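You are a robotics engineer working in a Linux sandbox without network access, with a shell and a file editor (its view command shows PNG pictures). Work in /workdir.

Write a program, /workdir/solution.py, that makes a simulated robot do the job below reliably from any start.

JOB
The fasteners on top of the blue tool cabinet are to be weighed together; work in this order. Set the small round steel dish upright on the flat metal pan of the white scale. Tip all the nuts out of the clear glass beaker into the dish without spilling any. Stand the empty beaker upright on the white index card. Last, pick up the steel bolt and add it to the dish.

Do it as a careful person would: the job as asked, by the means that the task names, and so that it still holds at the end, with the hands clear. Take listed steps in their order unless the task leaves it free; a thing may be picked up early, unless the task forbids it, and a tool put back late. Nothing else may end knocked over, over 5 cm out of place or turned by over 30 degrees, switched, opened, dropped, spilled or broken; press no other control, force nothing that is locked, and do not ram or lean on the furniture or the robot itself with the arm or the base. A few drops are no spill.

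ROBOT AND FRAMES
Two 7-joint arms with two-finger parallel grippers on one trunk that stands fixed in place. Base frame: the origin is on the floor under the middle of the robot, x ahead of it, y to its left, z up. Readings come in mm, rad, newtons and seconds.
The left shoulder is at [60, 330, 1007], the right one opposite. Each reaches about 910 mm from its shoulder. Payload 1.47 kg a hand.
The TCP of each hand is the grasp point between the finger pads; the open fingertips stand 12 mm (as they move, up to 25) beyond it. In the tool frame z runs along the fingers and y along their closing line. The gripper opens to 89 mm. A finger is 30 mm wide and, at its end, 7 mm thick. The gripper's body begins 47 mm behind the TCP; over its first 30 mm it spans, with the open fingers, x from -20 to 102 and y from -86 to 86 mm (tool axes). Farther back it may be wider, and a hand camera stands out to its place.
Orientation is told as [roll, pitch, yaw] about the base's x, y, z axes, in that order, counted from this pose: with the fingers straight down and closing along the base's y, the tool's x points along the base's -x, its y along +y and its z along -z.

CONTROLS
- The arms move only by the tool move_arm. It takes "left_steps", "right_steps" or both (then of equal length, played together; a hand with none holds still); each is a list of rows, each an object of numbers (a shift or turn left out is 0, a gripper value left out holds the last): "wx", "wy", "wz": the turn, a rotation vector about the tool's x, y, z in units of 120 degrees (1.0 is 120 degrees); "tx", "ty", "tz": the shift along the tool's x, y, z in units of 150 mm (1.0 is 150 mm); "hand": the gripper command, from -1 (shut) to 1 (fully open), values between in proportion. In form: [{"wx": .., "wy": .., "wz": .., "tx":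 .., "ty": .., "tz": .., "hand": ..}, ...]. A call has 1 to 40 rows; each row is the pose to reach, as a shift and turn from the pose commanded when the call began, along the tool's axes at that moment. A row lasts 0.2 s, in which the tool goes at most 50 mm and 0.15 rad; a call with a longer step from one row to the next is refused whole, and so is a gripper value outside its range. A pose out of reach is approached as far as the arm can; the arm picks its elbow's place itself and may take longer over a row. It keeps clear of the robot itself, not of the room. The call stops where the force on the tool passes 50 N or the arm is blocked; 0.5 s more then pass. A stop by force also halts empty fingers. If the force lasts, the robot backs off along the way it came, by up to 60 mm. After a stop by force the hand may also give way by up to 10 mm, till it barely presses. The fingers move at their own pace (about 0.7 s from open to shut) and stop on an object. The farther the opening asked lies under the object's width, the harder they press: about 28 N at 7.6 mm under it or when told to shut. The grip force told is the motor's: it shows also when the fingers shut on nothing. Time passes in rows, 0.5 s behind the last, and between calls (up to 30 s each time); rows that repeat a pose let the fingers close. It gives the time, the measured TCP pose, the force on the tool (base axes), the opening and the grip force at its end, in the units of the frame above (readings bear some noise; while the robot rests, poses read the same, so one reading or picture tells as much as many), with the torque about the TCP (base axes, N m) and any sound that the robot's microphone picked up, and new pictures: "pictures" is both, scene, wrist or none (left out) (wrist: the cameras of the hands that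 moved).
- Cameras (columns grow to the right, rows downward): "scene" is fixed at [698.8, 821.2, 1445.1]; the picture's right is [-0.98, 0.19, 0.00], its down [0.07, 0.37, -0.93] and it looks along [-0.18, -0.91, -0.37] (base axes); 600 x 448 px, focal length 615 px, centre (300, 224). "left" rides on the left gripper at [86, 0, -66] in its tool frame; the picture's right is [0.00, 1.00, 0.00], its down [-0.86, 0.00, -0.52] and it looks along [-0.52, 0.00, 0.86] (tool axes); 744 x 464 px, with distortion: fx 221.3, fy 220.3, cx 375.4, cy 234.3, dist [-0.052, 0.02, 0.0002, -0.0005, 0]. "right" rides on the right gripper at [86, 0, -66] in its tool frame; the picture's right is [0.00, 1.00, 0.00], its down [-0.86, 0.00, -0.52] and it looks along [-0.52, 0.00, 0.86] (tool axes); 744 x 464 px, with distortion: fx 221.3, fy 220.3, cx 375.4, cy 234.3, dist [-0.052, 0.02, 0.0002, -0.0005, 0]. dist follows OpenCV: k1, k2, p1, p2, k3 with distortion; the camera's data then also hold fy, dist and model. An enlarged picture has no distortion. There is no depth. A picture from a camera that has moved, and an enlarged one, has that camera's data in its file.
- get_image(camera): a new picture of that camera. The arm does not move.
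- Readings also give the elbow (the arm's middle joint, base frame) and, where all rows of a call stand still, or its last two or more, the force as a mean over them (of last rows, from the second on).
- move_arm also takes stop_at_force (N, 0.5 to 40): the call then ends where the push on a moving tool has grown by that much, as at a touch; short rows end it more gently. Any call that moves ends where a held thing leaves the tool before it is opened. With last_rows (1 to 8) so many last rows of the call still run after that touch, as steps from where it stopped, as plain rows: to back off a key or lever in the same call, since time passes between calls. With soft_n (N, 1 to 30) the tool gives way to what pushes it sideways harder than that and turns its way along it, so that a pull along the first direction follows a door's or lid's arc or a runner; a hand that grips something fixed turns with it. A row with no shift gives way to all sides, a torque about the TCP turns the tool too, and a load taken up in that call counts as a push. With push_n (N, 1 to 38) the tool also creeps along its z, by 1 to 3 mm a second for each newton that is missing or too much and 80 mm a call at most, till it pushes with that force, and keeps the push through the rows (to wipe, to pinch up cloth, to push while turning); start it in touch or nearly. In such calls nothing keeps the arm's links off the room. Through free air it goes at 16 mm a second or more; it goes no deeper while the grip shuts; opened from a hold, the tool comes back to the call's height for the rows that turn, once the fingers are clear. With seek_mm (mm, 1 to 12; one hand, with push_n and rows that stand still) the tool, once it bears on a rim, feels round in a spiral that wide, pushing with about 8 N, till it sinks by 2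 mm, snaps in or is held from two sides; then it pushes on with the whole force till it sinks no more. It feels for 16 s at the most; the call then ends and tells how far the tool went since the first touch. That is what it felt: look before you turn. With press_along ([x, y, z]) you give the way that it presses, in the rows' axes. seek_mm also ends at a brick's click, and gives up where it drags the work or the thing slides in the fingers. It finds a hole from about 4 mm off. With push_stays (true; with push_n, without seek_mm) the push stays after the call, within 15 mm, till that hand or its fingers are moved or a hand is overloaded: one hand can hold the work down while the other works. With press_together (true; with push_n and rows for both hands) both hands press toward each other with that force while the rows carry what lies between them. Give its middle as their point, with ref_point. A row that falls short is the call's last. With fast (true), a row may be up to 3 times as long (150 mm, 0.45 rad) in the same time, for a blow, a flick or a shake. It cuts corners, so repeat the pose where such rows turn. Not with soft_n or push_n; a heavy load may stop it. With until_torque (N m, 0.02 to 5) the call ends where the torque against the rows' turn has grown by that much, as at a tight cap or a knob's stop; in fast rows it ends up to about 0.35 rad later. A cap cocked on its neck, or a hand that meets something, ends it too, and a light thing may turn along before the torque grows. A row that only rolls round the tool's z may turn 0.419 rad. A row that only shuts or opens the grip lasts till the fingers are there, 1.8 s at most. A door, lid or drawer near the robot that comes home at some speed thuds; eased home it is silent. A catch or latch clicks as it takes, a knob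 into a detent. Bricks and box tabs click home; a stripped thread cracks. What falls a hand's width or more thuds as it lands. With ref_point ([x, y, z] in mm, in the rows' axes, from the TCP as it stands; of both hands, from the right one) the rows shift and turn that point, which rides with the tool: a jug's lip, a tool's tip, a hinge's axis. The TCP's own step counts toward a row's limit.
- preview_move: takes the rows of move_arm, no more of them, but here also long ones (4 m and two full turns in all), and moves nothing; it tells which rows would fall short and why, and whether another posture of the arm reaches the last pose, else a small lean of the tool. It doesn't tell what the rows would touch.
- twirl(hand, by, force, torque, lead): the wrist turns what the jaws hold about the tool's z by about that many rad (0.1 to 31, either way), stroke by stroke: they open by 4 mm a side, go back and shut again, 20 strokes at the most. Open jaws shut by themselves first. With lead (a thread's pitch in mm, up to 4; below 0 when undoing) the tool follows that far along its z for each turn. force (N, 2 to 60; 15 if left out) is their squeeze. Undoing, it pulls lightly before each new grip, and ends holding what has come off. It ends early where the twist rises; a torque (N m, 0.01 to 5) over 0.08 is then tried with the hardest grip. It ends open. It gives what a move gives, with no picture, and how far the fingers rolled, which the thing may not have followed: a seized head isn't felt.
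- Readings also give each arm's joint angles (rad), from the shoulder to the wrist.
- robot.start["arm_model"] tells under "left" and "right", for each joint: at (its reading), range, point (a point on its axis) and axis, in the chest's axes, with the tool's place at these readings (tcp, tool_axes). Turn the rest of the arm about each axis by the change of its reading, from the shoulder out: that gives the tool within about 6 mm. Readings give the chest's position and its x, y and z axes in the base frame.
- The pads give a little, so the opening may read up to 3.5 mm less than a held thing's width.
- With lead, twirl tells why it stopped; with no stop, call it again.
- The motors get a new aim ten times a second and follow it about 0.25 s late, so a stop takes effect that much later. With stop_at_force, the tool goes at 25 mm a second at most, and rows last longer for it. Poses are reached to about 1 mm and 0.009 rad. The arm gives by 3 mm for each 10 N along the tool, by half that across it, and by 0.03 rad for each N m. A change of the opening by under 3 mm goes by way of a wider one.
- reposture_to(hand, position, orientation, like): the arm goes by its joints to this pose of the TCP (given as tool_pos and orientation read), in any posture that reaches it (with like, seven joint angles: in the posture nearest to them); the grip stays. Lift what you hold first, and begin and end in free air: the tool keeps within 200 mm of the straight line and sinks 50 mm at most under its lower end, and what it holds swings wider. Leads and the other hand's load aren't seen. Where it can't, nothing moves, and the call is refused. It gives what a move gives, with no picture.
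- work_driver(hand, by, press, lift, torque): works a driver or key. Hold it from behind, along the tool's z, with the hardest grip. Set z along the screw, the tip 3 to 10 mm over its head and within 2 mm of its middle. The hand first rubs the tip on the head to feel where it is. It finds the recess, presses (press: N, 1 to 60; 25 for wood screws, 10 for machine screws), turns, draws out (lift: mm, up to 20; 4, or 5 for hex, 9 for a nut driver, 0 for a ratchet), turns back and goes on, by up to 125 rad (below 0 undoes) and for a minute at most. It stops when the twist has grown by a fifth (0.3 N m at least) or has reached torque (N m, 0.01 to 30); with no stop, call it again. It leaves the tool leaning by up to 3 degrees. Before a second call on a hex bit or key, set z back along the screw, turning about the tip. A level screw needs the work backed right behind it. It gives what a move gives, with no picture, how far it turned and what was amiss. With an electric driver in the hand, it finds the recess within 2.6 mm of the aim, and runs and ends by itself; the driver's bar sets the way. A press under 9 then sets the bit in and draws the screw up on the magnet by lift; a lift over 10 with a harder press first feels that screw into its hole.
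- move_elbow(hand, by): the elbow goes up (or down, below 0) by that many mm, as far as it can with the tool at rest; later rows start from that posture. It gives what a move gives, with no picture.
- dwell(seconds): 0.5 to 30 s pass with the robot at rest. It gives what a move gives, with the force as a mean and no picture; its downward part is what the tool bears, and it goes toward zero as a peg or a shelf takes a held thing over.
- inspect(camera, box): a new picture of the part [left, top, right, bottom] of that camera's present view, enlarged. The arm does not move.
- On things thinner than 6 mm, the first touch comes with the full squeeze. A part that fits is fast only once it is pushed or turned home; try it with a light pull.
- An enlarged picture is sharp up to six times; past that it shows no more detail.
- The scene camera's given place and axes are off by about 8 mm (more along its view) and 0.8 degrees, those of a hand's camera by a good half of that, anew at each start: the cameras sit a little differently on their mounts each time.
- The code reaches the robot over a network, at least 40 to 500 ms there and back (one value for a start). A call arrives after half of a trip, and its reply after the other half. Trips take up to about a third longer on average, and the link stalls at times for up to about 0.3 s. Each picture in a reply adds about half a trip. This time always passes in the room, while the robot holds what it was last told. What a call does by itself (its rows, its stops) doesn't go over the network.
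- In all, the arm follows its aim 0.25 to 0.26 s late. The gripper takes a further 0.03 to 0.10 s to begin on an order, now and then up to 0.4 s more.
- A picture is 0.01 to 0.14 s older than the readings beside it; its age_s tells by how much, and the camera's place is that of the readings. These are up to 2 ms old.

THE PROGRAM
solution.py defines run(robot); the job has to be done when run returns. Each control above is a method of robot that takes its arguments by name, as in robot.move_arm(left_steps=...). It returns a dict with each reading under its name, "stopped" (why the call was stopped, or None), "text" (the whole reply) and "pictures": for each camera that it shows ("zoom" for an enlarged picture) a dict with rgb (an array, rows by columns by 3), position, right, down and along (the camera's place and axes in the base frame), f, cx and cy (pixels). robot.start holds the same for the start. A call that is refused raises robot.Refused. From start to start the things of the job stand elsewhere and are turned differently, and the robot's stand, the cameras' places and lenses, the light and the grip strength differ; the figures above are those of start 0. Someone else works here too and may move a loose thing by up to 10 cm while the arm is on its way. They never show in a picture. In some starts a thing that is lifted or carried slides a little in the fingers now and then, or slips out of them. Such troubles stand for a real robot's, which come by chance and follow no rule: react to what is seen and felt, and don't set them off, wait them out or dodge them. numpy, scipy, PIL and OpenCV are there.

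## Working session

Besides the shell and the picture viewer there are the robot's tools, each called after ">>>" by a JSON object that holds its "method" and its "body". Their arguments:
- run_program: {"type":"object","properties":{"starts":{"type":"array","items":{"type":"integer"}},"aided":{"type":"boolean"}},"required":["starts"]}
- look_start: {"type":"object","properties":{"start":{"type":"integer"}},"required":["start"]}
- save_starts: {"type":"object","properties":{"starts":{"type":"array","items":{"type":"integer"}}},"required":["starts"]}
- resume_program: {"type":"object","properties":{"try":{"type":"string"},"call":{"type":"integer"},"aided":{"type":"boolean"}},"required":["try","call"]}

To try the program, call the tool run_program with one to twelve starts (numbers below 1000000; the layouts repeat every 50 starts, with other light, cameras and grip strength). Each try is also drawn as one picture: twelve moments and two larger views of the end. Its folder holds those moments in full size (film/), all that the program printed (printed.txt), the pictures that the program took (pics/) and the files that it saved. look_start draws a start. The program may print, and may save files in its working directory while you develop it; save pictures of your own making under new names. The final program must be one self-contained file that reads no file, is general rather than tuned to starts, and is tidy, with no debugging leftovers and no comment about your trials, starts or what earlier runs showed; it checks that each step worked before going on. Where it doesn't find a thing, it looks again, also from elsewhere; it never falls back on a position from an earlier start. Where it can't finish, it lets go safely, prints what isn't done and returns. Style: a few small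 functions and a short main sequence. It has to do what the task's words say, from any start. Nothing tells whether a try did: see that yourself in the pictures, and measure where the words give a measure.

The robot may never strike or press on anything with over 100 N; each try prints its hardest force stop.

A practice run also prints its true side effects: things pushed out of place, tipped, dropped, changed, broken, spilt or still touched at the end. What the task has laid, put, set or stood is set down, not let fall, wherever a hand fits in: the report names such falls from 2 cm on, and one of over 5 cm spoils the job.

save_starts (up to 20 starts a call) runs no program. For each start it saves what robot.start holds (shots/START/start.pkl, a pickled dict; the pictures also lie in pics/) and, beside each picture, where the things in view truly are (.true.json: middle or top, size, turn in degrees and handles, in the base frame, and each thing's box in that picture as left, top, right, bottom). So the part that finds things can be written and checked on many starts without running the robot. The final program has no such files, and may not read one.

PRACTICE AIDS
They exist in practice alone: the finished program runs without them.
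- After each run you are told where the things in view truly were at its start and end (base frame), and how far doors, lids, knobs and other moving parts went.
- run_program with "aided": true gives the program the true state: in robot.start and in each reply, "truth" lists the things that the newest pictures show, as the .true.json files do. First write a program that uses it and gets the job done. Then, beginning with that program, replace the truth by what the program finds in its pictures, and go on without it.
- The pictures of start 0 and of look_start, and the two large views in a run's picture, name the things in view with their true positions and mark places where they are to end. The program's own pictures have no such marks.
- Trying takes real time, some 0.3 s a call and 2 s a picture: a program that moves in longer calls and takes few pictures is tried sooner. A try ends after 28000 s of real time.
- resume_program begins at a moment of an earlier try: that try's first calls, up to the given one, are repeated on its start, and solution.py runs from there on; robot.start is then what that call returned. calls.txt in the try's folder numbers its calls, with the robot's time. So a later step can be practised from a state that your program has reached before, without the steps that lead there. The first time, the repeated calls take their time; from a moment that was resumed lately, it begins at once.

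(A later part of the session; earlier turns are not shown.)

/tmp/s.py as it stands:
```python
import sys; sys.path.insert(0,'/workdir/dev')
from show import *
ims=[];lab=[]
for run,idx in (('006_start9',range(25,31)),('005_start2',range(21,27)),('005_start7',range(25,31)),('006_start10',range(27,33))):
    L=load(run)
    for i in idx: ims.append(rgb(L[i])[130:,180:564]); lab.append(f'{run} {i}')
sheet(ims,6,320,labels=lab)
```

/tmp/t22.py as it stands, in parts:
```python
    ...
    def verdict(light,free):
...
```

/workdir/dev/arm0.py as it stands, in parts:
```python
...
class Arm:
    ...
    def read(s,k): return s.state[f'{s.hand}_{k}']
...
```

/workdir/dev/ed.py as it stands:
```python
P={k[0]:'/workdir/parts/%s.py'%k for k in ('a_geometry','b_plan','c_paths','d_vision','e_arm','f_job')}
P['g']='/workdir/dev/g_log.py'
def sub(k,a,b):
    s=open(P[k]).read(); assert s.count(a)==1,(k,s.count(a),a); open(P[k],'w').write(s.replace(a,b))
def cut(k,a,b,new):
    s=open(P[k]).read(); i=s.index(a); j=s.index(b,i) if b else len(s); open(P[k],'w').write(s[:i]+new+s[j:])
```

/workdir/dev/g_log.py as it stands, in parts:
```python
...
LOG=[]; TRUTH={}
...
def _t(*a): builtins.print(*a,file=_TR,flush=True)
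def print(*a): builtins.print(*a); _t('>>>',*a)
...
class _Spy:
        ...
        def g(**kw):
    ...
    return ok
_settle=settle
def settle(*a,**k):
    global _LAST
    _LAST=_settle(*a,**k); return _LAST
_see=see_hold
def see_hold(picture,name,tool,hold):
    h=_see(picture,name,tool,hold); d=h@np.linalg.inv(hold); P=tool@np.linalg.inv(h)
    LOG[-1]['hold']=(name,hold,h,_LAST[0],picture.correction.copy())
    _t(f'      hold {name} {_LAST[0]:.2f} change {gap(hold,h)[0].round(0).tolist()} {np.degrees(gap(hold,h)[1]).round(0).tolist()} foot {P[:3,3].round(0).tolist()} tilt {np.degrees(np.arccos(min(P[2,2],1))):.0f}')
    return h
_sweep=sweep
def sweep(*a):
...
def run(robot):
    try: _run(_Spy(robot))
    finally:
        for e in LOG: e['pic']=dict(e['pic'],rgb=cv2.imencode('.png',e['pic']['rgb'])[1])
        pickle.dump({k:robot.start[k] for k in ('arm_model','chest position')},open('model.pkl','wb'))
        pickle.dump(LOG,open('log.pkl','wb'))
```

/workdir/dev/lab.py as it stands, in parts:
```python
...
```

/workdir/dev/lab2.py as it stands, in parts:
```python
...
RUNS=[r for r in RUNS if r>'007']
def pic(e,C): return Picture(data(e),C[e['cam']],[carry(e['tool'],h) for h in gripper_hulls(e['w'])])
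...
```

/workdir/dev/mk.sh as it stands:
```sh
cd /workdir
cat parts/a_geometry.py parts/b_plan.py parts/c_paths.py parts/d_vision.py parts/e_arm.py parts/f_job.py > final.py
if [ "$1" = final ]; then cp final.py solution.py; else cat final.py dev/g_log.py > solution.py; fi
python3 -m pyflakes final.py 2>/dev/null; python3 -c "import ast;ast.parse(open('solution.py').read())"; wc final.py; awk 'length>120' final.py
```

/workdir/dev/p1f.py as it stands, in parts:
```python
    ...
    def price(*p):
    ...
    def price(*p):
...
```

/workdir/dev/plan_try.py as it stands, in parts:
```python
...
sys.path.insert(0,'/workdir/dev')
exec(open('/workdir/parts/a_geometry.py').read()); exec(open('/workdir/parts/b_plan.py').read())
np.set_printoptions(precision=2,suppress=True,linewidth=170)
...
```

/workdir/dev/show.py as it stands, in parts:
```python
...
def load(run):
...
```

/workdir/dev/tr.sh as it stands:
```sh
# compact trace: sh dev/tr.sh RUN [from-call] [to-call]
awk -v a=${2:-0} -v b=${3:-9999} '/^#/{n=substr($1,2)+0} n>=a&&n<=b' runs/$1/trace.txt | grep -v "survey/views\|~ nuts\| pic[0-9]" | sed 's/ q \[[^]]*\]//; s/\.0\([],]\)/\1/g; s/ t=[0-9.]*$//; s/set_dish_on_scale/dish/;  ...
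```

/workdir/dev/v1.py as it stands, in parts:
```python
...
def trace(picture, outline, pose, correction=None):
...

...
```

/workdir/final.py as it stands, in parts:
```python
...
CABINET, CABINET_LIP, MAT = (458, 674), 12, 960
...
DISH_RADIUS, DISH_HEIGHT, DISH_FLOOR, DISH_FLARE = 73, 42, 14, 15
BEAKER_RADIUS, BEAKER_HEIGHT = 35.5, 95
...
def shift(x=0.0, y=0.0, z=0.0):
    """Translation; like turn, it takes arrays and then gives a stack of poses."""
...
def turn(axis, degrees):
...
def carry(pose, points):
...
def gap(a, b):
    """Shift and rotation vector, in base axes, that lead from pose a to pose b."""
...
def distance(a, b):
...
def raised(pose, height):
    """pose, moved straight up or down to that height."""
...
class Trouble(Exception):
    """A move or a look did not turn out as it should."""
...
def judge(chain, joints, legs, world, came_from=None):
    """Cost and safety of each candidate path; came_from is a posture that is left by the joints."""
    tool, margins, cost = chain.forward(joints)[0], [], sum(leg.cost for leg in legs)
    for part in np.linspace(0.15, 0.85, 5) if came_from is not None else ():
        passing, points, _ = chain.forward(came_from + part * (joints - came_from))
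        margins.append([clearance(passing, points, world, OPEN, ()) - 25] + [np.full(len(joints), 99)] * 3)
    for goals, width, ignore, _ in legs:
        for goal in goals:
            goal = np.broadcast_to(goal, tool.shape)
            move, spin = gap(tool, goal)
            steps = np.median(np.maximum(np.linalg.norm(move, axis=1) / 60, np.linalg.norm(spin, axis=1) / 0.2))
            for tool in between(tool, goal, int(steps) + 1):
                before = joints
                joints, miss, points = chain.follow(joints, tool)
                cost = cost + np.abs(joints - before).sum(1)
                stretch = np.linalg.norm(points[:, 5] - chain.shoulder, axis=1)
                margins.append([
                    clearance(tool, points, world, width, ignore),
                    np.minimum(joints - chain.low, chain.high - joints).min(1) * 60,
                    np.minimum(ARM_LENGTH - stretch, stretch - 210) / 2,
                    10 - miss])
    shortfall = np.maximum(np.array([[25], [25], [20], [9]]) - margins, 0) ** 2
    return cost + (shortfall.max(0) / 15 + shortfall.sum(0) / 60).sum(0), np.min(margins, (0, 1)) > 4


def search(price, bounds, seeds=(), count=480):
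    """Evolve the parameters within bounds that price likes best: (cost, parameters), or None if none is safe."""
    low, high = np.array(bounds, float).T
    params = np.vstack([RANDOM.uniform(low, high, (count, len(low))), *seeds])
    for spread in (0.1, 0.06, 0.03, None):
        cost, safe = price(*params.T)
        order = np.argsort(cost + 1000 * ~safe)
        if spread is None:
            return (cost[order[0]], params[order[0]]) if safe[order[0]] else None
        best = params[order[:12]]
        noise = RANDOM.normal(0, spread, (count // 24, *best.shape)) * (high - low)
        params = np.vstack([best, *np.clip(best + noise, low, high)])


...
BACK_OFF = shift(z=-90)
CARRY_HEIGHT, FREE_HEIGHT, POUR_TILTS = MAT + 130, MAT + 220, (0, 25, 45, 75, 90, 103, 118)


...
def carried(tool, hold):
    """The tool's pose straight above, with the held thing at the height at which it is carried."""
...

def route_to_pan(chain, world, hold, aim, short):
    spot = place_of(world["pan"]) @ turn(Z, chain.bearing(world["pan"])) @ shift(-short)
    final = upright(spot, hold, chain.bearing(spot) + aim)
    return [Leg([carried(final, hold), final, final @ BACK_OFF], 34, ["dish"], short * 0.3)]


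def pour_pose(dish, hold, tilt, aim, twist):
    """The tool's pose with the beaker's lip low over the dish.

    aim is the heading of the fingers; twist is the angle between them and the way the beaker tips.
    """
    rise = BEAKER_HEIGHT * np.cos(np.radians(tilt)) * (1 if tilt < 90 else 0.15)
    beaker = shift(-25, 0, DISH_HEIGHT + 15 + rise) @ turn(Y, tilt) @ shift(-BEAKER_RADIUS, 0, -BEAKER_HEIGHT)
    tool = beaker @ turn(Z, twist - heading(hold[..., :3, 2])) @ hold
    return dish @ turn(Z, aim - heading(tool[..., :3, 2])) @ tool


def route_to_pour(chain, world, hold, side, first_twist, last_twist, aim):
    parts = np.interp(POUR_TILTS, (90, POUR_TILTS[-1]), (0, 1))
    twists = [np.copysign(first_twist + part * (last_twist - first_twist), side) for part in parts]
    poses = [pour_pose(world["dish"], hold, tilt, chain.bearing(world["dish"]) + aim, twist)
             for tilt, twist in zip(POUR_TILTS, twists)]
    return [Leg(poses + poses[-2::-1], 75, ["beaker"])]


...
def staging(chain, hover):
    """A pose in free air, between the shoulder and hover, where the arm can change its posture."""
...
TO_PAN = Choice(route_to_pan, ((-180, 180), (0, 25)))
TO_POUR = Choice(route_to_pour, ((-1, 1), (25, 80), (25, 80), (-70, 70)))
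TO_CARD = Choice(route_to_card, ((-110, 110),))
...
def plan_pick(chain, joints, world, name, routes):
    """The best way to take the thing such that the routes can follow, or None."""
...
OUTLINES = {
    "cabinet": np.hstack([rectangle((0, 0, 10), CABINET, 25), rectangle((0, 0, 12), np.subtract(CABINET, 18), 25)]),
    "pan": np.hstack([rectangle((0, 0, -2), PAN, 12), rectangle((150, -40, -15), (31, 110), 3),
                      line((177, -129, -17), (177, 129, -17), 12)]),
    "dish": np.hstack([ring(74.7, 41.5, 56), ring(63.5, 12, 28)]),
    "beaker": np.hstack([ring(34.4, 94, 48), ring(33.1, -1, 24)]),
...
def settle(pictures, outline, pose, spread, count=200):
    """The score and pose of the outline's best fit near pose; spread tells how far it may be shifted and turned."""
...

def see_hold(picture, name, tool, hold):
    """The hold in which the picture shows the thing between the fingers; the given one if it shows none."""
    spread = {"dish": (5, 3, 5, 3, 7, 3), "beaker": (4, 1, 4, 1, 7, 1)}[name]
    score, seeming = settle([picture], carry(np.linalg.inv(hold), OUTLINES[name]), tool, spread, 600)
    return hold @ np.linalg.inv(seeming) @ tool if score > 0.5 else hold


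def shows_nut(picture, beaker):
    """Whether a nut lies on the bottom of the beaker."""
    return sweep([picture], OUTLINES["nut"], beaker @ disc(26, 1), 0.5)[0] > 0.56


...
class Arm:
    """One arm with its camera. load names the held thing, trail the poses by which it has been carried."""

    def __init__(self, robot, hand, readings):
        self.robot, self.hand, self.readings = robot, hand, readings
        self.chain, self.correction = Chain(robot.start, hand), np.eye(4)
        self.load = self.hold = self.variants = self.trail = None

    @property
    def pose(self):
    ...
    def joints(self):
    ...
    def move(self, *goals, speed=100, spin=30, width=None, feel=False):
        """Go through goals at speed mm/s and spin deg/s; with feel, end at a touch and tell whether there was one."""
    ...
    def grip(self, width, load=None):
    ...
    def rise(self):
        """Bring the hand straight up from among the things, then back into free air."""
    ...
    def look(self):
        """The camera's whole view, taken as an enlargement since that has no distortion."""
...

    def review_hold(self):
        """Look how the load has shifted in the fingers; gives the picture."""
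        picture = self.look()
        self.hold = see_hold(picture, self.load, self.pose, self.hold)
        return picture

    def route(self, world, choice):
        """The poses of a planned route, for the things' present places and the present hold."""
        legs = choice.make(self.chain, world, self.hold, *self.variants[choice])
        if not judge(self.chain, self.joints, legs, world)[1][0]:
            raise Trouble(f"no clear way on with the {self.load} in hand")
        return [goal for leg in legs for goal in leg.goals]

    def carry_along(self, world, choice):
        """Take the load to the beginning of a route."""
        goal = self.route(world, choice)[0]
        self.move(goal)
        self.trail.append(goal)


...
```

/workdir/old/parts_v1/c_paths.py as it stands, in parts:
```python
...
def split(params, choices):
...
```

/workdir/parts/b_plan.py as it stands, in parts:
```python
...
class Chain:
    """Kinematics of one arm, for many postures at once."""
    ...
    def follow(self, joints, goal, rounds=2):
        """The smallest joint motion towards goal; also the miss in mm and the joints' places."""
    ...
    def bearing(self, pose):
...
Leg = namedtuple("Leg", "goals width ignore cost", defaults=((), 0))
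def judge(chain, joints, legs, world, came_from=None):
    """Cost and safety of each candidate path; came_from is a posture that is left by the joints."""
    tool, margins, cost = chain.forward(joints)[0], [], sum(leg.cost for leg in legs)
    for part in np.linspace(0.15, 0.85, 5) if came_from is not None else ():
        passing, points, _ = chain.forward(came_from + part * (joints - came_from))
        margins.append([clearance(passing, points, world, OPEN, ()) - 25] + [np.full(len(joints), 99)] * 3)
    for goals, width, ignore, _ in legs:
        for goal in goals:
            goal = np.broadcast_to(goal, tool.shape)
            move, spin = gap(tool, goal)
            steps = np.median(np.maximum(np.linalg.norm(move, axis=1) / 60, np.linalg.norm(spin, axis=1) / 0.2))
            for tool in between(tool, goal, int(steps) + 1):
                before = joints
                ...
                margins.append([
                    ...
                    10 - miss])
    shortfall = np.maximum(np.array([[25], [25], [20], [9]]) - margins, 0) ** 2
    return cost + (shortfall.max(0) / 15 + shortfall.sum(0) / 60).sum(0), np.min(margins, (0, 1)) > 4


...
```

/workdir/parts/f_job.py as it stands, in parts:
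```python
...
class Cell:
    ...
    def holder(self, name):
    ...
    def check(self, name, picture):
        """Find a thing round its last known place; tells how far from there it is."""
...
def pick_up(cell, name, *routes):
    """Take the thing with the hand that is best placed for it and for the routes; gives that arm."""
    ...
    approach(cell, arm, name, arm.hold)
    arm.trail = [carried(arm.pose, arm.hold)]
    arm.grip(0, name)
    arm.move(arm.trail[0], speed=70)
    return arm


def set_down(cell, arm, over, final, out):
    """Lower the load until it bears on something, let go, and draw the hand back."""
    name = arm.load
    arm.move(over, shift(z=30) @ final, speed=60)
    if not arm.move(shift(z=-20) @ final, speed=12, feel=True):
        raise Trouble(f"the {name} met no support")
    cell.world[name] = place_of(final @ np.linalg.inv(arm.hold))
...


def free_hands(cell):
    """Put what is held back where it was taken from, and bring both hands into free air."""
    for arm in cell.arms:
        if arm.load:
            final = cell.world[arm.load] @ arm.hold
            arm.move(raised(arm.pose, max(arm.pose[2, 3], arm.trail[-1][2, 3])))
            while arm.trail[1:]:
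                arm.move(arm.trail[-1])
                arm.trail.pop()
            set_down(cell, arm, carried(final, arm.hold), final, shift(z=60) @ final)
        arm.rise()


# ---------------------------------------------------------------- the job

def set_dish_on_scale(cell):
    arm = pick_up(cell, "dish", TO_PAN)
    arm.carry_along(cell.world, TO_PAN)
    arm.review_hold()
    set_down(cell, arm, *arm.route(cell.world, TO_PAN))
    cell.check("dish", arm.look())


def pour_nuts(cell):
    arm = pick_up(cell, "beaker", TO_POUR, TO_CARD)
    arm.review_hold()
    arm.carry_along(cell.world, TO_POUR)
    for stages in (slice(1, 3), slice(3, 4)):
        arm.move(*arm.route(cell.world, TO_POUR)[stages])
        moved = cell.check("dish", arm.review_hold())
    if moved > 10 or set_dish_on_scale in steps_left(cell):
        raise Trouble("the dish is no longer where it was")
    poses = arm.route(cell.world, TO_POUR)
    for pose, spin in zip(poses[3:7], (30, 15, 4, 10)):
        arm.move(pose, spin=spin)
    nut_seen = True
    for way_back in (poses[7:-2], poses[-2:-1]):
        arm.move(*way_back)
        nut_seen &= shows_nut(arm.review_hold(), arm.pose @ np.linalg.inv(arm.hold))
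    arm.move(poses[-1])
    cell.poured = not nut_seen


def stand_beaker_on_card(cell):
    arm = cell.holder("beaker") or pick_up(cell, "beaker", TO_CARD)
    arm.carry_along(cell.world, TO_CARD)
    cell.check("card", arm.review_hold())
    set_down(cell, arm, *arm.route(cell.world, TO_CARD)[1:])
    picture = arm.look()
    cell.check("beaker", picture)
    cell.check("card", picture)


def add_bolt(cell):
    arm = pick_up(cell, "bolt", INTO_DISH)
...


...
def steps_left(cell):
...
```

View /tmp/m.png

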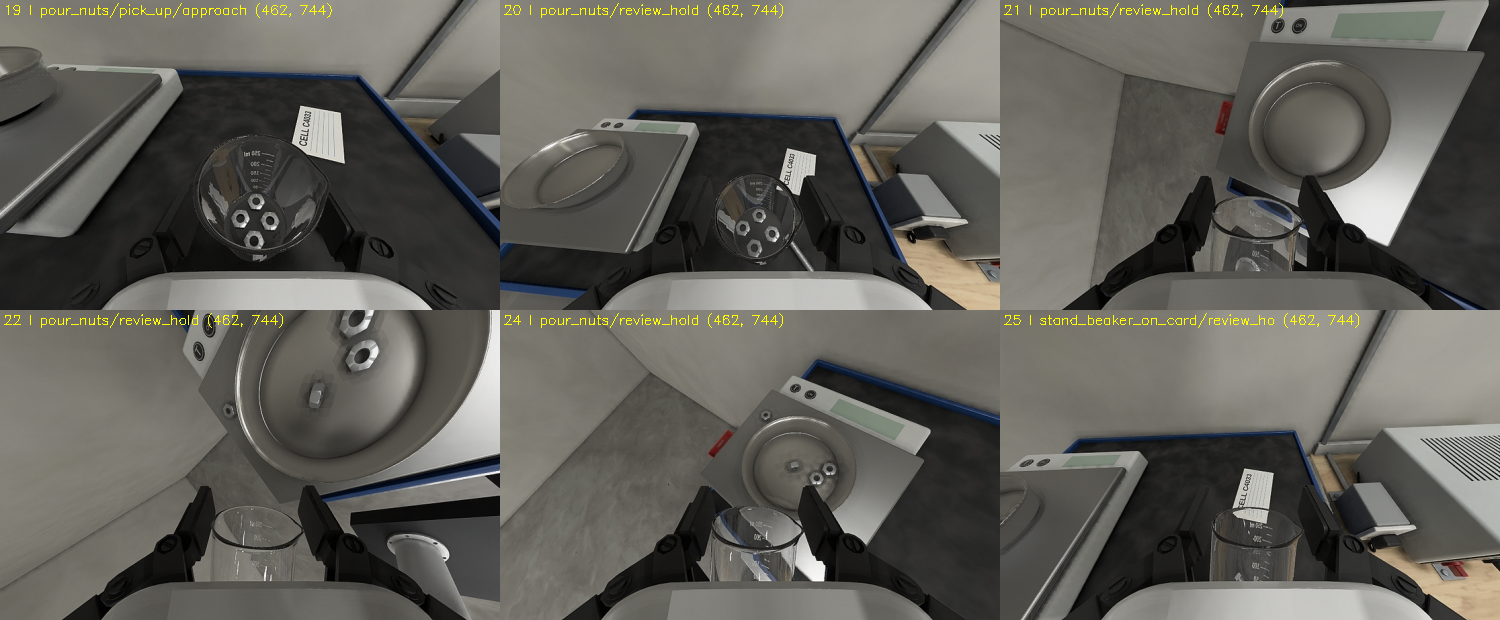

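```bash
cd /workdir && sh dev/tr.sh 010_start52 60 175 | grep -v "find \|approach\|bring" | cut -c1-135 | head -70
```

```text
#62 135.0 dish/pick_up/grip r [631.2, -152.8, 1005.8] F [0.1, 1.9, 2] w 3.7  
  ~ dish [647, -83, 981] yaw 95.0 tilt 0
#63 137.7 dish/pick_up r [632.1, -153.6, 1135.4] F [-0.1, -0.2, -2.2] w 3.7  
  ~ dish [648, -85, 1106] yaw 95.0 tilt 4
#64 141.3 dish/carry_along r [572.7, 119.1, 1133.7] F [-1.3, -0.4, -3.6] w 3.7  
  ~ dish [566, 190, 1106] yaw 113.0 tilt 3
  hold dish 0.82 change [-2, -0, -1] [3, -2, 2] foot [566, 190, 1086] tilt 3
#66 143.3 dish/set_down r [569.3, 119.1, 1105.9] F [-0.2, 0.1, -2.5] w 3.7  
  ~ dish [564, 191, 1082] yaw 112.0 tilt 1
#67 147.1 dish/set_down r [569.5, 118.3, 1075.3] F [1.1, 0.6, -1.9] w 3.7 TOUCH 
  ~ dish [565, 191, 1052] yaw 112.0 tilt 1
#68 148.4 dish/set_down/grip r [569.4, 118.5, 1076] F [0.3, 0.2, 0.4] w 34.1  
#69 150.2 dish/set_down r [541.1, 89.2, 1153.9] F [-0.2, -0.4, -0.6] w 34.1  
#71 152.6 pour_nuts/pick_up/rise r [452.8, 11.4, 1180.4] F [-0.7, -0.2, -0.5] w 34.1  
  plan beaker y=330 cost 46 [[1, 44, 26, 3], [16]]
  plan beaker y=-330 cost 37 [[-0, 39, 34, -51], [-31]]
#82 182.8 pour_nuts/pick_up/grip r [480, -105.1, 1022.1] F [-0.7, -0.1, -0.8] w 68.8  
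#83 185.4 pour_nuts/pick_up r [481.4, -104.3, 1151.8] F [-0.3, 0.1, -1.6] w 68.8  
  ~ beaker [487, -111, 1137] yaw 90.0 tilt 0
  hold beaker 0.78 change [-1, 1, -1] [0, 1, -0] foot [487, -109, 1090] tilt 1
#85 189.7 pour_nuts/carry_along r [510.8, 158.5, 1147.7] F [1, -0.2, -1.8] w 68.8  
  ~ beaker [519, 157, 1133] yaw 128.0 tilt 1
#86 192.6 pour_nuts r [525.9, 127.3, 1157.9] F [0.4, 0.3, -1.7] w 68.8  
  ~ beaker [528, 119, 1144] yaw 155.0 tilt 46
  hold beaker 0.80 change [1, 1, -1] [-1, -1, -1] foot [510, 90, 1113] tilt 46
#88 195.6 pour_nuts r [570.5, 120.9, 1142.6] F [-1.3, -0.5, -1.5] w 67.9  
  ~ beaker [579, 109, 1132] yaw -167.0 tilt 72
  hold beaker 0.87 change [1, -0, 1] [3, 4, 2] foot [587, 66, 1120] tilt 71
>>> Looking again: no clear way on with the beaker in hand
#90 197.1 free_hands r [571, 120.7, 1147.8] F [0.1, -0.4, -1.5] w 67.9  
  ~ beaker [580, 109, 1138] yaw -167.0 tilt 72
#91 200.9 free_hands r [509.8, 159.5, 1148.3] F [0, 0.3, -1] w 67.9  
  ~ beaker [519, 157, 1133] yaw 130.0 tilt 3
#92 207.9 free_hands/set_down r [480.6, -105.1, 1051.3] F [1, 0.2, -2.5] w 67.9  
  ~ beaker [486, -112, 1036] yaw 92.0 tilt 1
#93 211.3 free_hands/set_down r [481.1, -104.8, 1023.9] F [0.2, 1, -0.4] w 67.9 TOUCH 
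  ~ beaker [486, -111, 1008] yaw 92.0 tilt 1
#94 212.4 free_hands/set_down/grip r [481.2, -104.9, 1024] F [0.5, 0, -0.6] w 88.6  
#95 213.8 free_hands/set_down r [480.3, -105.7, 1080.8] F [0.3, -0.3, 0] w 88.6  
#96 215.2 free_hands/rise r [480.2, -105, 1179.7] F [-0.3, -0.4, 0.5] w 88.6  
  plan beaker y=330 cost 58 [[1, 49, 30, 47], [3]]
  plan beaker y=-330 cost 46 [[0, 48, 31, -17], [-9]]
#125 280.4 pour_nuts/pick_up/grip r [479.1, -107.8, 1021.9] F [-0.7, 0.8, -0.8] w 70.5  
#126 283.1 pour_nuts/pick_up r [480.2, -108.8, 1151.9] F [-0.3, 0.7, -1] w 70.5  
  ~ beaker [487, -113, 1138] yaw 93.0 tilt 0
  hold beaker 0.73 change [-1, 1, -1] [0, 1, 2] foot [486, -112, 1091] tilt 1
#128 287.9 pour_nuts/carry_along r [504.7, 213.5, 1149.2] F [0.1, 0.6, -1.9] w 70.5  
  ~ beaker [512, 216, 1131] yaw 143.0 tilt 1
#129 290.7 pour_nuts r [509.8, 245.7, 1158.1] F [-0.4, -0.4, -1.4] w 70.5  
  ~ beaker [507, 255, 1141] yaw 110.0 tilt 44
  hold beaker 0.80 change [1, -1, 3] [-0, 1, -1] foot [484, 280, 1111] tilt 45
#131 293.6 pour_nuts r [547.8, 253.1, 1141.5] F [0.5, -0.6, -0.5] w 70.5  
  ~ beaker [548, 269, 1131] yaw 54.0 tilt 74
  hold beaker 0.80 change [0, 0, -2] [-0, -1, 0] foot [538, 311, 1123] tilt 76
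#133 295.1 pour_nuts r [546.3, 254.4, 1140.2] F [0.7, -1, -1.4] w 70.5  
#134 297.1 pour_nuts r [560, 247.7, 1125.6] F [0.3, 0.6, -1] w 70.5  
  ~ beaker [564, 266, 1119] yaw 5.0 tilt 89
#135 302.7 pour_nuts r [572.3, 238.2, 1129] F [0.4, 0.3, -1.6] w 70.5  
  ~ beaker [580, 256, 1127] yaw -35.0 tilt 102
#136 305.6 pour_nuts r [580, 221.9, 1131] F [0, 0.4, -0.7] w 70.5  
  ~ beaker [591, 238, 1133] yaw -60.0 tilt 117
#137 310.3 pour_nuts r [510.8, 242.3, 1159.3] F [0.5, 0.3, -0.7] w 70.5  
  ~ beaker [508, 251, 1143] yaw 110.0 tilt 44
  hold beaker 0.78 change [-0, 1, 1] [0, 1, -1] foot [485, 275, 1112] tilt 45
  nut 0.17
#139 312.4 pour_nuts r [500.3, 226.6, 1159] F [0.2, 0.1, -0.7] w 70.5  
  ~ beaker [501, 231, 1140] yaw 130.0 tilt 24
  hold beaker 0.80 change [0, -0, 1] [-0, 0, -0] foot [482, 242, 1100] tilt 25
  nut 0.19
#141 314.6 pour_nuts r [504.5, 208.6, 1148.9] F [-0.8, -0.2, -1.5] w 70.5  
```

```bash
cd /workdir && sh dev/tr.sh 010_start52 141 190 | grep -v "approach\|bring" | cut -c1-135 | head -24; grep "^#8[89] \|^#14[23] " runs/010_start52/trace.txt | cut -c1-170
cat > /tmp/t1.py <<'EOF'
exec(open('/workdir/dev/lab2.py').read())
src=open('/workdir/parts/b_plan.py').read()
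exec(src.replace("    shortfall =","    global MG; MG=np.array(margins)\n    shortfall ="))
run='010_start52'; L=load(run); st=pickle.load(open(f'/workdir/runs/{run}/model.pkl','rb'))
ch=Chain(st,'right')
for e in L:
    for p in e.get('plans',[]):
        if p['name']=='beaker' and p['y']<0:
            for k in range(3):
                pl=plan_pick(ch,p['joints'],p['world'],'beaker',(TO_POUR,TO_CARD))
                th=p['world']['beaker']; g=th@pl.hold; stage=staging(ch,g@BACK_OFF)
                legs=[Leg([stage,g@BACK_OFF],89),Leg([g,carried(g,pl.hold)],89,['beaker'])]
                out=[]
                for r in (TO_POUR,TO_CARD):
                    legs+=r.make(ch,p['world'],pl.hold,*pl.variants[r]); judge(ch,pl.posture,legs,p['world']); out.append(MG.min(0)[:,0].round(0))
                print(round(pl.cost),[v.round(0) for v in pl.variants.values()],out)
EOF
OMP_NUM_THREADS=1 python3 /tmp/t1.py
```

```text
#141 314.6 pour_nuts r [504.5, 208.6, 1148.9] F [-0.8, -0.2, -1.5] w 70.5  
  ~ beaker [512, 210, 1131] yaw 143.0 tilt 1
>>> Looking again: no clear way on with the beaker in hand
#142 315.5 free_hands r [504.3, 208.9, 1148.9] F [0.9, -0.1, -1.2] w 70.5  
#143 316.3 free_hands r [503.1, 212.1, 1147.4] F [0.5, -0.1, 0.2] w 70.5  
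  ~ beaker [510, 214, 1130] yaw 143.0 tilt 1
#144 324.2 free_hands/set_down r [479.9, -109, 1053.6] F [0.9, 0.2, -1.7] w 70.1  
  ~ beaker [486, -113, 1035] yaw 96.0 tilt 2
#145 327.5 free_hands/set_down r [480.8, -108.7, 1027] F [-0.4, -1.3, 0] w 70.1 TOUCH 
  ~ beaker [487, -113, 1008] yaw 96.0 tilt 2
#146 328.6 free_hands/set_down/grip r [480.8, -108.7, 1027] F [-1.1, -0.5, -0.2] w 88.5  
#147 330.0 free_hands/set_down r [480.4, -108.2, 1083.5] F [0.3, 0.1, 0.7] w 88.5  
#148 331.4 free_hands/rise r [480.4, -107.7, 1180.9] F [1.5, 0.3, 0] w 88.5  
  find pan n=8 0.87 [565, 193, 1030] yaw -0 err 3 
  find dish n=8 0.81 [565, 194, 1030] yaw 0 err 3 
  find beaker n=8 0.53 [486, -111, 960] yaw 0 err 2 
  find card n=8 0.99 [706, -219, 960] yaw 17 err 2 
  find bolt n=8 0.76 [500, -18, 960] yaw 51 err 0 
  plan beaker y=330 cost 12 [[14]]
  plan beaker y=-330 cost 5 [[-59]]
  find beaker n=1 0.61 [487, -110, 960] yaw 0 err 3 
  find beaker n=1 0.64 [486, -110, 960] yaw 0 err 3 
  find beaker n=1 0.60 [486, -110, 960] yaw 0 err 4 
  find beaker n=1 0.68 [486, -111, 960] yaw 0 err 2 
#88 195.6 pour_nuts r [570.5, 120.9, 1142.6] F [-1.3, -0.5, -1.5] w 67.9 q [0.7, 0.5, 0.3, 1.2, -0.8, 1.2, -0.4]  
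#89 pic34 pour_nuts/review_hold right f=212
#142 315.5 free_hands r [504.3, 208.9, 1148.9] F [0.9, -0.1, -1.2] w 70.5 q [-1.2, -0.5, 1.8, 1.8, -0.6, 0.1, 1.1]  
#143 316.3 free_hands r [503.1, 212.1, 1147.4] F [0.5, -0.1, 0.2] w 70.5 q [-1.2, -0.5, 1.8, 1.8, -0.6, 0.0, 1.1]  
30 [array([ -0.,  35.,  28., -46.]), array([-41.])] [array([16., 49., 18., 10.]), array([16., 49., 18., 10.])]
31 [array([ -0.,  44.,  28., -55.]), array([-53.])] [array([16., 49., 18., 10.]), array([16., 49., 18., 10.])]
29 [array([ -1.,  36.,  25., -44.]), array([-41.])] [array([17., 41., 21., 10.]), array([17., 41., 21., 10.])]
38 [array([ -1.,  37.,  25., -25.]), array([-35.])] [array([14., 50., 23., 10.]), array([14., 50., 23., 10.])]
32 [array([ -1.,  42.,  28., -45.]), array([-48.])] [array([16., 50., 24., 10.]), array([16., 50., 24., 10.])]
36 [array([ -0.,  48.,  31., -42.]), array([-30.])] [array([15., 50., 34., 10.]), array([15., 50., 34., 10.])]
34 [array([ -0.,  41.,  30., -37.]), array([-32.])] [array([15., 50., 28., 10.]), array([15., 50., 28., 10.])]
33 [array([ -0.,  41.,  27., -44.]), array([-25.])] [array([15., 44., 26., 10.]), array([15., 44., 26., 10.])]
35 [array([ -0.,  40.,  32., -31.]), array([-49.])] [array([14., 39., 31., 10.]), array([14., 39., 31., 10.])]
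```

```bash
cd /workdir && cat > /tmp/t1.py <<'EOF'
exec(open('/workdir/dev/lab2.py').read())
src=open('/workdir/parts/b_plan.py').read()
exec(src.replace("    shortfall =","    global MG; MG=np.array(margins)\n    shortfall ="))
run='010_start52'; L=load(run); st=pickle.load(open(f'/workdir/runs/{run}/model.pkl','rb'))
ch=Chain(st,'right')
e=[e for e in L if e['call']==89][0]
w=dict(e['finds'][0]['world'],dish=e['finds'][0]['pose']); hold=e['hold'][2]
q=ch.follow(np.array([[0.7,0.5,0.3,1.2,-0.8,1.2,-0.4]]),e['tool'],5)[0]
print(judge(ch,q,TO_POUR.make(ch,w,hold,-1,39,34,-51),w)); print(MG[...,0].round(0).T)
e=[e for e in L if e['call']==140][0]; hold=e['hold'][2]
w=[f for x in L if x['call']<140 for f in x.get('finds',[])][-1]; w=dict(w['world'],**{w['name']:w['pose']})
P=pour_pose(w['dish'],hold,0,ch.bearing(w['dish'])-17,48)
q=ch.follow(np.array([[-1.2,-0.5,1.8,1.8,-0.6,0.1,1.1]]),P,5)[0]
print(judge(ch,q,TO_CARD.make(ch,w,hold,-9),w)); print(MG[...,0].round(0).T)
EOF
OMP_NUM_THREADS=1 python3 /tmp/t1.py
```

```text
(array([58.9]), array([False]))
[[36. 35. 36. 37. 41. 45. 50. 56. 64. 62. 61. 61. 58. 55. 54. 49. 45. 41. 39. 34. 25. 17. 19. 22. 17.  4. 17. 22. 19. 17. 25. 34. 39. 41. 45. 49. 54. 55. 58. 61. 61. 62. 64.]
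 [80. 85. 89. 93. 95. 96. 96. 96. 84. 94. 91. 86. 84. 81. 78. 76. 75. 73. 72. 70. 72. 75. 76. 77. 79. 82. 79. 77. 76. 75. 72. 70. 72. 73. 75. 76. 78. 82. 84. 86. 91. 94. 84.]
 [30. 37. 42. 47. 50. 52. 53. 52. 51. 48. 44. 38. 36. 33. 28. 27. 25. 24. 22. 20. 23. 25. 26. 27. 30. 33. 30. 27. 26. 25. 23. 20. 22. 24. 25. 27. 28. 33. 36. 38. 44. 48. 51.]
 [10. 10. 10. 10. 10. 10. 10. 10. 10. 10. 10. 10. 10. 10. 10. 10. 10. 10. 10. 10. 10. 10. 10. 10. 10. 10. 10. 10. 10. 10. 10. 10. 10. 10. 10. 10. 10. 10. 10. 10. 10. 10. 10.]]
(array([9.9]), array([ True]))
[[ 70.  70.  76. 105. 132. 157. 125.  76.  76.  77.  65.  43.  42.  39.  56.  62.]
 [ 72.  66.  60.  54.  50.  47.  45.  44.  52.  60.  68.  64.  61.  59.  50.  42.]
 [ 92. 105. 102.  91.  82.  75.  70.  68.  85. 102. 100. 108. 106. 101.  82.  64.]
 [ 10.  10.  10.  10.  10.  10.  10.  10.  10.   9.   7.  10.  10.  10.  10.  10.]]
```

```bash
cd /workdir && cat > /tmp/t2.py <<'EOF'
exec(open('/workdir/dev/lab2.py').read())
def fit(P,name,tool,hold,sags,count=400):
    spread = {"dish": (5, 3, 5, 3, 7, 3), "beaker": (5, 1, 5, 1, 7, 1)}[name]
    outline=carry(np.linalg.inv(hold), OUTLINES[name])
    r=[settle([P],outline,shift(z=-s)@tool,spread,count) for s in sags]
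    sc,se=max(r,key=first)
    return sc,hold@np.linalg.inv(se)@tool,[round(float(x[0]),2) for x in r]
def show(tool,h):
    T=tool@np.linalg.inv(h); return (T@shift(z=47))[:3,3].round(0),round(np.degrees(np.arccos(min(1,T[2,2]))))
L=load('010_start54')
for i in (20,21,22,24,25):
    e=L[i]; name,h0,h1,sc,C=e['hold']; P=pic(e,{e['cam']:C})
    t0=time.time(); s,h,al=fit(P,name,e['tool'],h0,(0,12,24,36,48)); print(i,al,show(e['tool'],h),e['truth']['beaker']['centre'],e['truth']['beaker']['tilt'],round(time.time()-t0,1))
import collections
res=collections.defaultdict(list)
rng=np.random.default_rng(1)
for run in RUNS:
    if run=='010_start54' or run=='008_start23': continue
    L=load(run); H=[e for e in L if 'hold' in e]
    for e in H[:2]+H[-1:]:
        name,h0,h1,sc,C=e['hold']; P=pic(e,{e['cam']:C}); tool=e['tool']
        d=rng.uniform(0,55)*(name=='beaker' or 0.5)
        prior=np.linalg.inv(shift(z=d)@tool@np.linalg.inv(h1))@tool
        s,h,al=fit(P,name,tool,prior,(0,12,24,36,48))
        err=distance(tool@np.linalg.inv(h),tool@np.linalg.inv(h1)); ang=np.degrees(np.linalg.norm(gap(h,h1)[1]))
        res[name].append((s,err,ang))
        if err>4 or s<0.6: print(run,e['call'],name,round(d),al,round(sc,2),round(err),round(ang))
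for k,v in res.items(): print(k,len(v),np.percentile(v,(0,50,100),axis=0).round(2).T.tolist())
EOF
OMP_NUM_THREADS=1 python3 /tmp/t2.py
```

```text
20 [0.43, 0.57, 0.69, 0.76, 0.83] (array([ 529.,  -26., 1085.]), 3) [528.0, -28.0, 1089.0] 4 0.6
21 [0.31, 0.35, 0.27, 0.27, 0.29] (array([ 517.,  286., 1134.]), 45) [470.0, 276.0, 1140.0] 89 0.6
22 [0.35, 0.34, 0.25, 0.25, 0.15] (array([ 554.,  346., 1123.]), 68) [513.0, 365.0, 1156.0] 117 0.6
24 [0.29, 0.3, 0.3, 0.33, 0.33] (array([ 526.,  262., 1106.]), 18) [485.0, 238.0, 1125.0] 70 0.6
25 [0.38, 0.21, 0.4, 0.4, 0.28] (array([ 559., -116., 1115.]), 14) [529.0, -110.0, 1101.0] 48 0.6
008_start18 34 dish 8 [0.83, 0.82, 0.84, 0.77, 0.64] 0.81 5 2
009_start24 34 dish 16 [0.81, 0.8, 0.81, 0.78, 0.46] 0.78 5 4
009_start25 34 dish 14 [0.79, 0.81, 0.82, 0.81, 0.64] 0.82 6 3
010_start53 78 beaker 8 [0.41, 0.66, 0.72, 0.72, 0.72] 0.35 25 3
010_start58 34 dish 7 [0.84, 0.82, 0.84, 0.81, 0.69] 0.84 4 2
dish 31 [[0.81, 0.86, 0.89], [0.17, 1.16, 6.01], [0.19, 1.28, 4.15]]
beaker 62 [[0.68, 0.78, 0.9], [0.04, 0.21, 24.81], [0.05, 0.49, 2.91]]
```

```bash
cd /workdir && sh dev/tr.sh 010_start53 74 102 | cut -c1-135 | head -50; grep -h "hold " runs/0{07,08,09,10}*/trace.txt | awk '$3<0.62' | wc -l
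```

```text
#74 171.1 pour_nuts/pick_up/approach l [551.4, -160.7, 1021.1] F [-0.2, 0.2, 0.3] w 88.8  
  find beaker n=1 0.64 [558, -161, 960] yaw 0 err 1 
#76 173.2 pour_nuts/pick_up/grip l [551, -161, 1021.4] F [-0.7, 0.6, 0.1] w 72.6  
#77 175.8 pour_nuts/pick_up l [551.8, -161, 1151.8] F [-0.1, -0.5, -1.2] w 74.1  
  ~ beaker [557, -163, 1115] yaw 89.0 tilt 3
  hold beaker 0.35 change [0, 0, 0] [0, 0, 0] foot [557, -161, 1090] tilt 0
#79 180.2 pour_nuts/carry_along l [563.1, 144.1, 1149.5] F [0, 0.5, -1.3] w 74.1  
  ~ dish [668, 184, 1051] yaw 139.0 tilt 0
  ~ beaker [569, 145, 1112] yaw 118.0 tilt 3
#80 182.9 pour_nuts l [565.5, 178.8, 1158.5] F [-0.4, 0.1, -1.1] w 74.1  
  ~ beaker [548, 192, 1128] yaw 84.0 tilt 43
  hold beaker 0.60 change [-1, 1, 23] [1, 1, 0] foot [522, 211, 1093] tilt 43
  find dish n=1 0.67 [667, 186, 1030] yaw 0 err 2 
#82 186.0 pour_nuts l [651.7, 228.4, 1147.9] F [0.9, -0.6, -1.6] w 74.1  
  ~ beaker [642, 262, 1134] yaw 30.0 tilt 75
  hold beaker 0.81 change [-0, -1, 4] [1, -1, -1] foot [628, 309, 1120] tilt 75
  find dish n=1 0.77 [668, 187, 1030] yaw 0 err 3 
>>> Looking again: the dish is no longer where it was
#84 187.2 free_hands l [651.8, 227.8, 1150.2] F [0.2, 0.4, -1.7] w 74.1  
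#85 191.2 free_hands l [563.7, 143.3, 1148.6] F [0.3, 0, -0.9] w 74.1  
  ~ beaker [563, 141, 1112] yaw 117.0 tilt 10
#86 198.9 free_hands/set_down l [552.4, -160.6, 1079.1] F [-0.5, 0, -2] w 74.1  
  ~ beaker [551, -161, 1042] yaw 89.0 tilt 10
#87 202.7 free_hands/set_down l [552.1, -160.8, 1048.7] F [1.1, -0.4, -0.9] w 74.1 TOUCH 
  ~ beaker [550, -161, 1012] yaw 89.0 tilt 10
#88 203.7 free_hands/set_down/grip l [552.1, -160.8, 1048.7] F [-0.3, 0, -0.4] w 88.7  
  ~ beaker [541, -161, 1007] yaw 89.0 tilt 0
#89 205.3 free_hands/set_down l [550.1, -160.6, 1109.5] F [0, 0.2, 0.2] w 88.7  
#90 207.5 free_hands/rise l [429, -38, 1180.3] F [0.1, 0.6, 0.7] w 88.7  
8
```

```bash
cd /workdir && python3 - <<'EOF'
exec(open('dev/ed.py').read())
# judge gives the least margin
sub('b','''    """Cost and safety of each candidate path; came_from is a posture that is left by the joints."""''',
'''    """Cost and least margin of each candidate path; came_from is a posture that is left by the joints."""''')
sub('b',"np.min(margins, (0, 1)) > 4\n","np.min(margins, (0, 1))\n")
sub('b','''        cost, safe = price(*params.T)
        order = np.argsort(cost + 1000 * ~safe)
''','''        cost, margin = price(*params.T)
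        safe = margin > 4
        order = np.argsort(cost + 1000 * ~safe)
''')
sub('e',"if not judge(self.chain, self.joints, legs, world)[1][0]:","if judge(self.chain, self.joints, legs, world)[1][0] < 0:")
# pour stages
sub('c',"CARRY_HEIGHT, FREE_HEIGHT, POUR_TILTS = MAT + 130, MAT + 220, (0, 25, 45, 75, 90, 103, 118)\n",
'''CARRY_HEIGHT, FREE_HEIGHT = MAT + 130, MAT + 220
# The beaker's tilt at each stage of the pour, and the height of its lip over the dish's rim.
POUR_STAGES = {0: 150, 25: 108, 45: 82, 75: 40, 90: 15, 103: 12, 118: 10}
''')
sub('c','''    rise = BEAKER_HEIGHT * np.cos(np.radians(tilt)) * (1 if tilt < 90 else 0.15)
    beaker = shift(-25, 0, DISH_HEIGHT + 15 + rise) @ turn(Y, tilt) @ shift(-BEAKER_RADIUS, 0, -BEAKER_HEIGHT)
''','''    lip = shift(-25, 0, DISH_HEIGHT + POUR_STAGES[tilt])
    beaker = lip @ turn(Y, tilt) @ shift(-BEAKER_RADIUS, 0, -BEAKER_HEIGHT)
''')
cut('c',"    parts = np.interp(POUR_TILTS","    return [Leg(poses + poses[-2::-1]",'''    parts = np.interp(list(POUR_STAGES), (90, max(POUR_STAGES)), (0, 1))
    twists = [np.copysign(first_twist + part * (last_twist - first_twist), side) for part in parts]
    poses = [pour_pose(world["dish"], hold, tilt, chain.bearing(world["dish"]) + aim, twist)
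             for tilt, twist in zip(POUR_STAGES, twists)]
''')
# hold
cut('d',"def see_hold","def shows_nut",'''def see_hold(picture, name, tool, hold):
    """The hold in which the picture shows the thing, which may have sagged between the pads; None if it shows none."""
    spread = {"dish": (5, 3, 5, 3, 7, 3), "beaker": (5, 1, 5, 1, 7, 1)}[name]
    outline, down = carry(np.linalg.inv(hold), OUTLINES[name]), tool[:3, 1] * tool[2, 1] - Z
    fits = [settle([picture], outline, shift(*sag * down) @ tool, spread, 400) for sag in range(0, 50, 12)]
    score, seeming = max(fits, key=first)
    return hold @ np.linalg.inv(seeming) @ tool if score > 0.55 else None


''')
cut('e',"    def review_hold","    def route",'''    def review_hold(self):
        """Look how the load has shifted in the fingers; gives the picture."""
        picture = self.look()
        hold = see_hold(picture, self.load, self.pose, self.hold)
        if hold is None:
            raise Trouble(f"the {self.load} does not sit in the fingers as it should")
        self.hold = hold
        return picture

''')
sub('e','''load names the held thing, trail the poses by which it has been carried."""''','''load names the held thing, trail lists the poses through which that has come."""''')
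sub('e',"        self.trail.append(goal)\n","        self.trail.append(goal @ np.linalg.inv(self.hold))\n")
sub('f','''    arm.trail = [carried(arm.pose, arm.hold)]
    arm.grip(0, name)
    arm.move(arm.trail[0], speed=70)
''','''    arm.trail = [raised(arm.pose @ np.linalg.inv(arm.hold), CARRY_HEIGHT)]
    arm.grip(0, name)
    arm.move(arm.trail[0] @ arm.hold, speed=70)
''')
sub('f','''    arm.move(over, shift(z=30) @ final, speed=60)
    if not arm.move(shift(z=-20) @ final, speed=12, feel=True):
''','''    arm.move(over, speed=60)
    if not any(arm.move(shift(z=z) @ final, speed=speed, feel=True) for z, speed in ((25, 25), (-20, 12))):
''')
cut('f',"def free_hands","# ---------------------------------------------------------------- the job",'''def free_hands(cell):
    """Put what is held back where it was taken from, and bring both hands into free air."""
    for arm in cell.arms:
        if arm.load:
            arm.move(raised(arm.pose, max(arm.pose[2, 3], (arm.trail[-1] @ arm.hold)[2, 3])))
            while arm.trail[1:]:
                arm.move(arm.trail[-1] @ arm.hold)
                arm.trail.pop()
            final = raised(arm.trail[0], cell.world[arm.load][2, 3]) @ arm.hold
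            set_down(cell, arm, arm.trail[0] @ arm.hold, final, shift(z=60) @ final)
        arm.rise()


''')
cut('f',"def set_dish_on_scale","def stand_beaker_on_card",'''def set_dish_on_scale(cell):
    arm = pick_up(cell, "dish", TO_PAN)
    arm.review_hold()
    arm.carry_along(cell.world, TO_PAN)
    arm.review_hold()
    set_down(cell, arm, *arm.route(cell.world, TO_PAN))
    cell.check("dish", arm.look())


def review_beaker(arm):
    """Make sure that the beaker is still held well below its rim; gives the picture."""
    picture = arm.review_hold()
    if arm.hold[2, 3] > BEAKER_HEIGHT - 15:
        raise Trouble("the beaker has slid too far down in the fingers")
    return picture


def pour_nuts(cell):
    arm = pick_up(cell, "beaker", TO_POUR, TO_CARD)
    review_beaker(arm)
    arm.carry_along(cell.world, TO_POUR)
    review_beaker(arm)
    for stages in (slice(1, 3), slice(3, 4)):
        arm.move(*arm.route(cell.world, TO_POUR)[stages])
        moved = cell.check("dish", review_beaker(arm))
    if moved > 10 or set_dish_on_scale in steps_left(cell):
        raise Trouble("the dish is no longer where it was")
    poses = arm.route(cell.world, TO_POUR)
    for pose, spin in zip(poses[3:7], (30, 15, 4, 10)):
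        arm.move(pose, spin=spin)
    nut_seen = True
    for way_back in (poses[7:-2], poses[-2:-1]):
        arm.move(*way_back)
        nut_seen &= shows_nut(arm.review_hold(), arm.pose @ np.linalg.inv(arm.hold))
    arm.move(arm.route(cell.world, TO_POUR)[-1])
    cell.poured = not nut_seen


''')
sub('f','''    arm = cell.holder("beaker") or pick_up(cell, "beaker", TO_CARD)
''','''    arm = cell.holder("beaker") or pick_up(cell, "beaker", TO_CARD)
    arm.review_hold()
''')
cut('g',"_settle=settle","_sweep=sweep",'''_settle=settle
_ALL=[]
def settle(*a,**k):
    r=_settle(*a,**k); _ALL.append(r[0]); return r
_see=see_hold
def see_hold(picture,name,tool,hold):
    _ALL.clear(); h0=_see(picture,name,tool,hold); h=hold if h0 is None else h0; P=tool@np.linalg.inv(h)
    LOG[-1]['hold']=(name,hold,h,max(_ALL),picture.correction.copy())
    _t(f'      hold {name} {max(_ALL):.2f} change {gap(hold,h)[0].round(0).tolist()} {np.degrees(gap(hold,h)[1]).round(0).tolist()} foot {P[:3,3].round(0).tolist()} tilt {np.degrees(np.arccos(min(P[2,2],1))):.0f}')
    return h0
''')
sub('g','''    finally:
''','''    finally:
        if TRUTH.get('dish'):
            c=TRUTH['dish']['centre']; _t('END nuts',[[int(np.hypot(n[0]-c[0],n[1]-c[1])),n[2]] for n in TRUTH.get('nuts',[])])
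''')
EOF
sh dev/mk.sh; cat dev/sum.py | head -30
```

```text
 1105  6164 50513 final.py
"""python3 dev/sum.py 009  : score ranges and errors over the runs with these prefixes"""
import sys,glob,re,collections,numpy as np
ST=collections.defaultdict(list)
for p in sorted(f for a in sys.argv[1:] for f in glob.glob(f'/workdir/runs/{a}*/trace.txt')):
    run=p.split('/')[-2]; tag=''
    for l in open(p):
        m=re.match(r'#\d+ pic\d+ (\S+)',l)
        if m: tag=m[1].replace('set_dish_on_scale','dish').replace('stand_beaker_on_card','stand').replace('/pick_up/approach','/app').replace('/review_hold','').split('/views')[0]
        m=re.match(r'\s+find (\w+) n=(\d+) (\S+) .*?(?:err (\d+))? +(NOT FOUND)? t=',l)
        if m and not m[5]: ST[tag,m[1]].append((float(m[3]),float(m[4] or 0),run))
        if m and m[5]: print('  not found',run,tag,l.strip()[:70])
        m=re.match(r'\s+(hold \w+|nut|indish) (-?\d\.\d+)',l)
        if m: ST['',m[1]].append((float(m[2]),0,run))
        m=re.match(r'\s+plan (\w+)',l)
for k,v in sorted(ST.items()):
    s=np.array([x[0] for x in v]); e=np.array([x[1] for x in v])
    print(f'{k[0]:22s}{k[1]:12s} n={len(v):3d} min {s.min():.2f} ({v[s.argmin()][2][9:]}) med {np.median(s):.2f} max {s.max():.2f}'+(f'  err med {np.median(e):.0f} max {e.max():.0f} ({v[e.argmax()][2][9:]})' if e.max() else ''))
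```

```bash
cd /workdir && cat > dev/verdict.py <<'EOF'
"""python3 dev/verdict.py 011 : per aided run, the nuts seen in the last survey and what the program said"""
import sys,glob,re,numpy as np
for p in sorted(f for a in sys.argv[1:] for f in glob.glob(f'/workdir/runs/{a}*/trace.txt')):
    T=open(p).read().split('\n'); dish=None; best=[]; said=[]; big=[]
    last=max(i for i,l in enumerate(T) if 'add_bolt' in l or i==0)
    for i,l in enumerate(T):
        m=re.match(r'\s+~ dish (\[.*?\])',l)
        if m: dish=eval(m[1])
        m=re.match(r'\s+~ nuts (.*)',l)
        if m and i>last-12 and len(eval(m[1]))>=len(best): best=eval(m[1])
        if l.startswith('>>>'): said.append(l[4:].replace('Looking again: ',''))
        m=re.match(r'\s+hold (\w+) (\S+) change (\[.*?\]) (\[.*?\])',l)
        if m and (np.linalg.norm(eval(m[3]))>8 or np.linalg.norm(eval(m[4]))>9): big.append(f'{m[1]} {np.linalg.norm(eval(m[3])):.0f}mm {np.linalg.norm(eval(m[4])):.0f}deg')
    r=[int(np.hypot(n[0]-dish[0],n[1]-dish[1])) for n in best] if dish else []
    print(p.split('/')[-2],'nuts',r,big or '',said or '')
EOF
python3 dev/verdict.py 009 010
```

```text
009_start15 nuts [27, 41, 39, 29]  
009_start23 nuts [48, 50, 22, 3]  
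009_start24 nuts [34, 16, 27, 12]  
009_start25 nuts [38, 41, 51, 28]  
009_start26 nuts [44, 12, 51, 21]  ['the dish is no longer where it was']
009_start27 nuts [22, 8, 40, 28]  ['the bolt is not between the fingers']
009_start28 nuts [53, 19, 52, 50]  
009_start29 nuts [45, 35, 40, 28] ['dish 10mm 9deg'] 
010_start50 nuts [33, 43, 51, 2]  ['the dish is not between the fingers']
010_start51 nuts [35, 14, 24, 39]  
010_start52 nuts []  ['the dish is not between the fingers', 'no clear way on with the beaker in hand', 'no clear way on with the beaker in hand', 'the bolt is no longer where it was']
010_start53 nuts [48, 48, 14, 22] ['dish 9mm 4deg', 'beaker 23mm 1deg'] ['the dish is no longer where it was', 'the dish is no longer where it was']
010_start54 nuts [117, 49, 35, 2] ['dish 8mm 10deg'] ['the beaker is not to be seen where it should be', 'Giving up: the beaker was not found', 'Not done: stand beaker on card', 'Not done: add bolt']
010_start55 nuts []  ['the bolt is no longer where it was']
010_start56 nuts [47, 5, 42, 31]  
010_start57 nuts [27, 47, 45, 35]  ['the dish is no longer where it was']
010_start58 nuts [45, 53, 53, 39]  
010_start59 nuts [19, 3, 53, 49]  
010_start60 nuts [37, 51, 31, 36]  
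010_start61 nuts [29, 25, 47, 11]  
```

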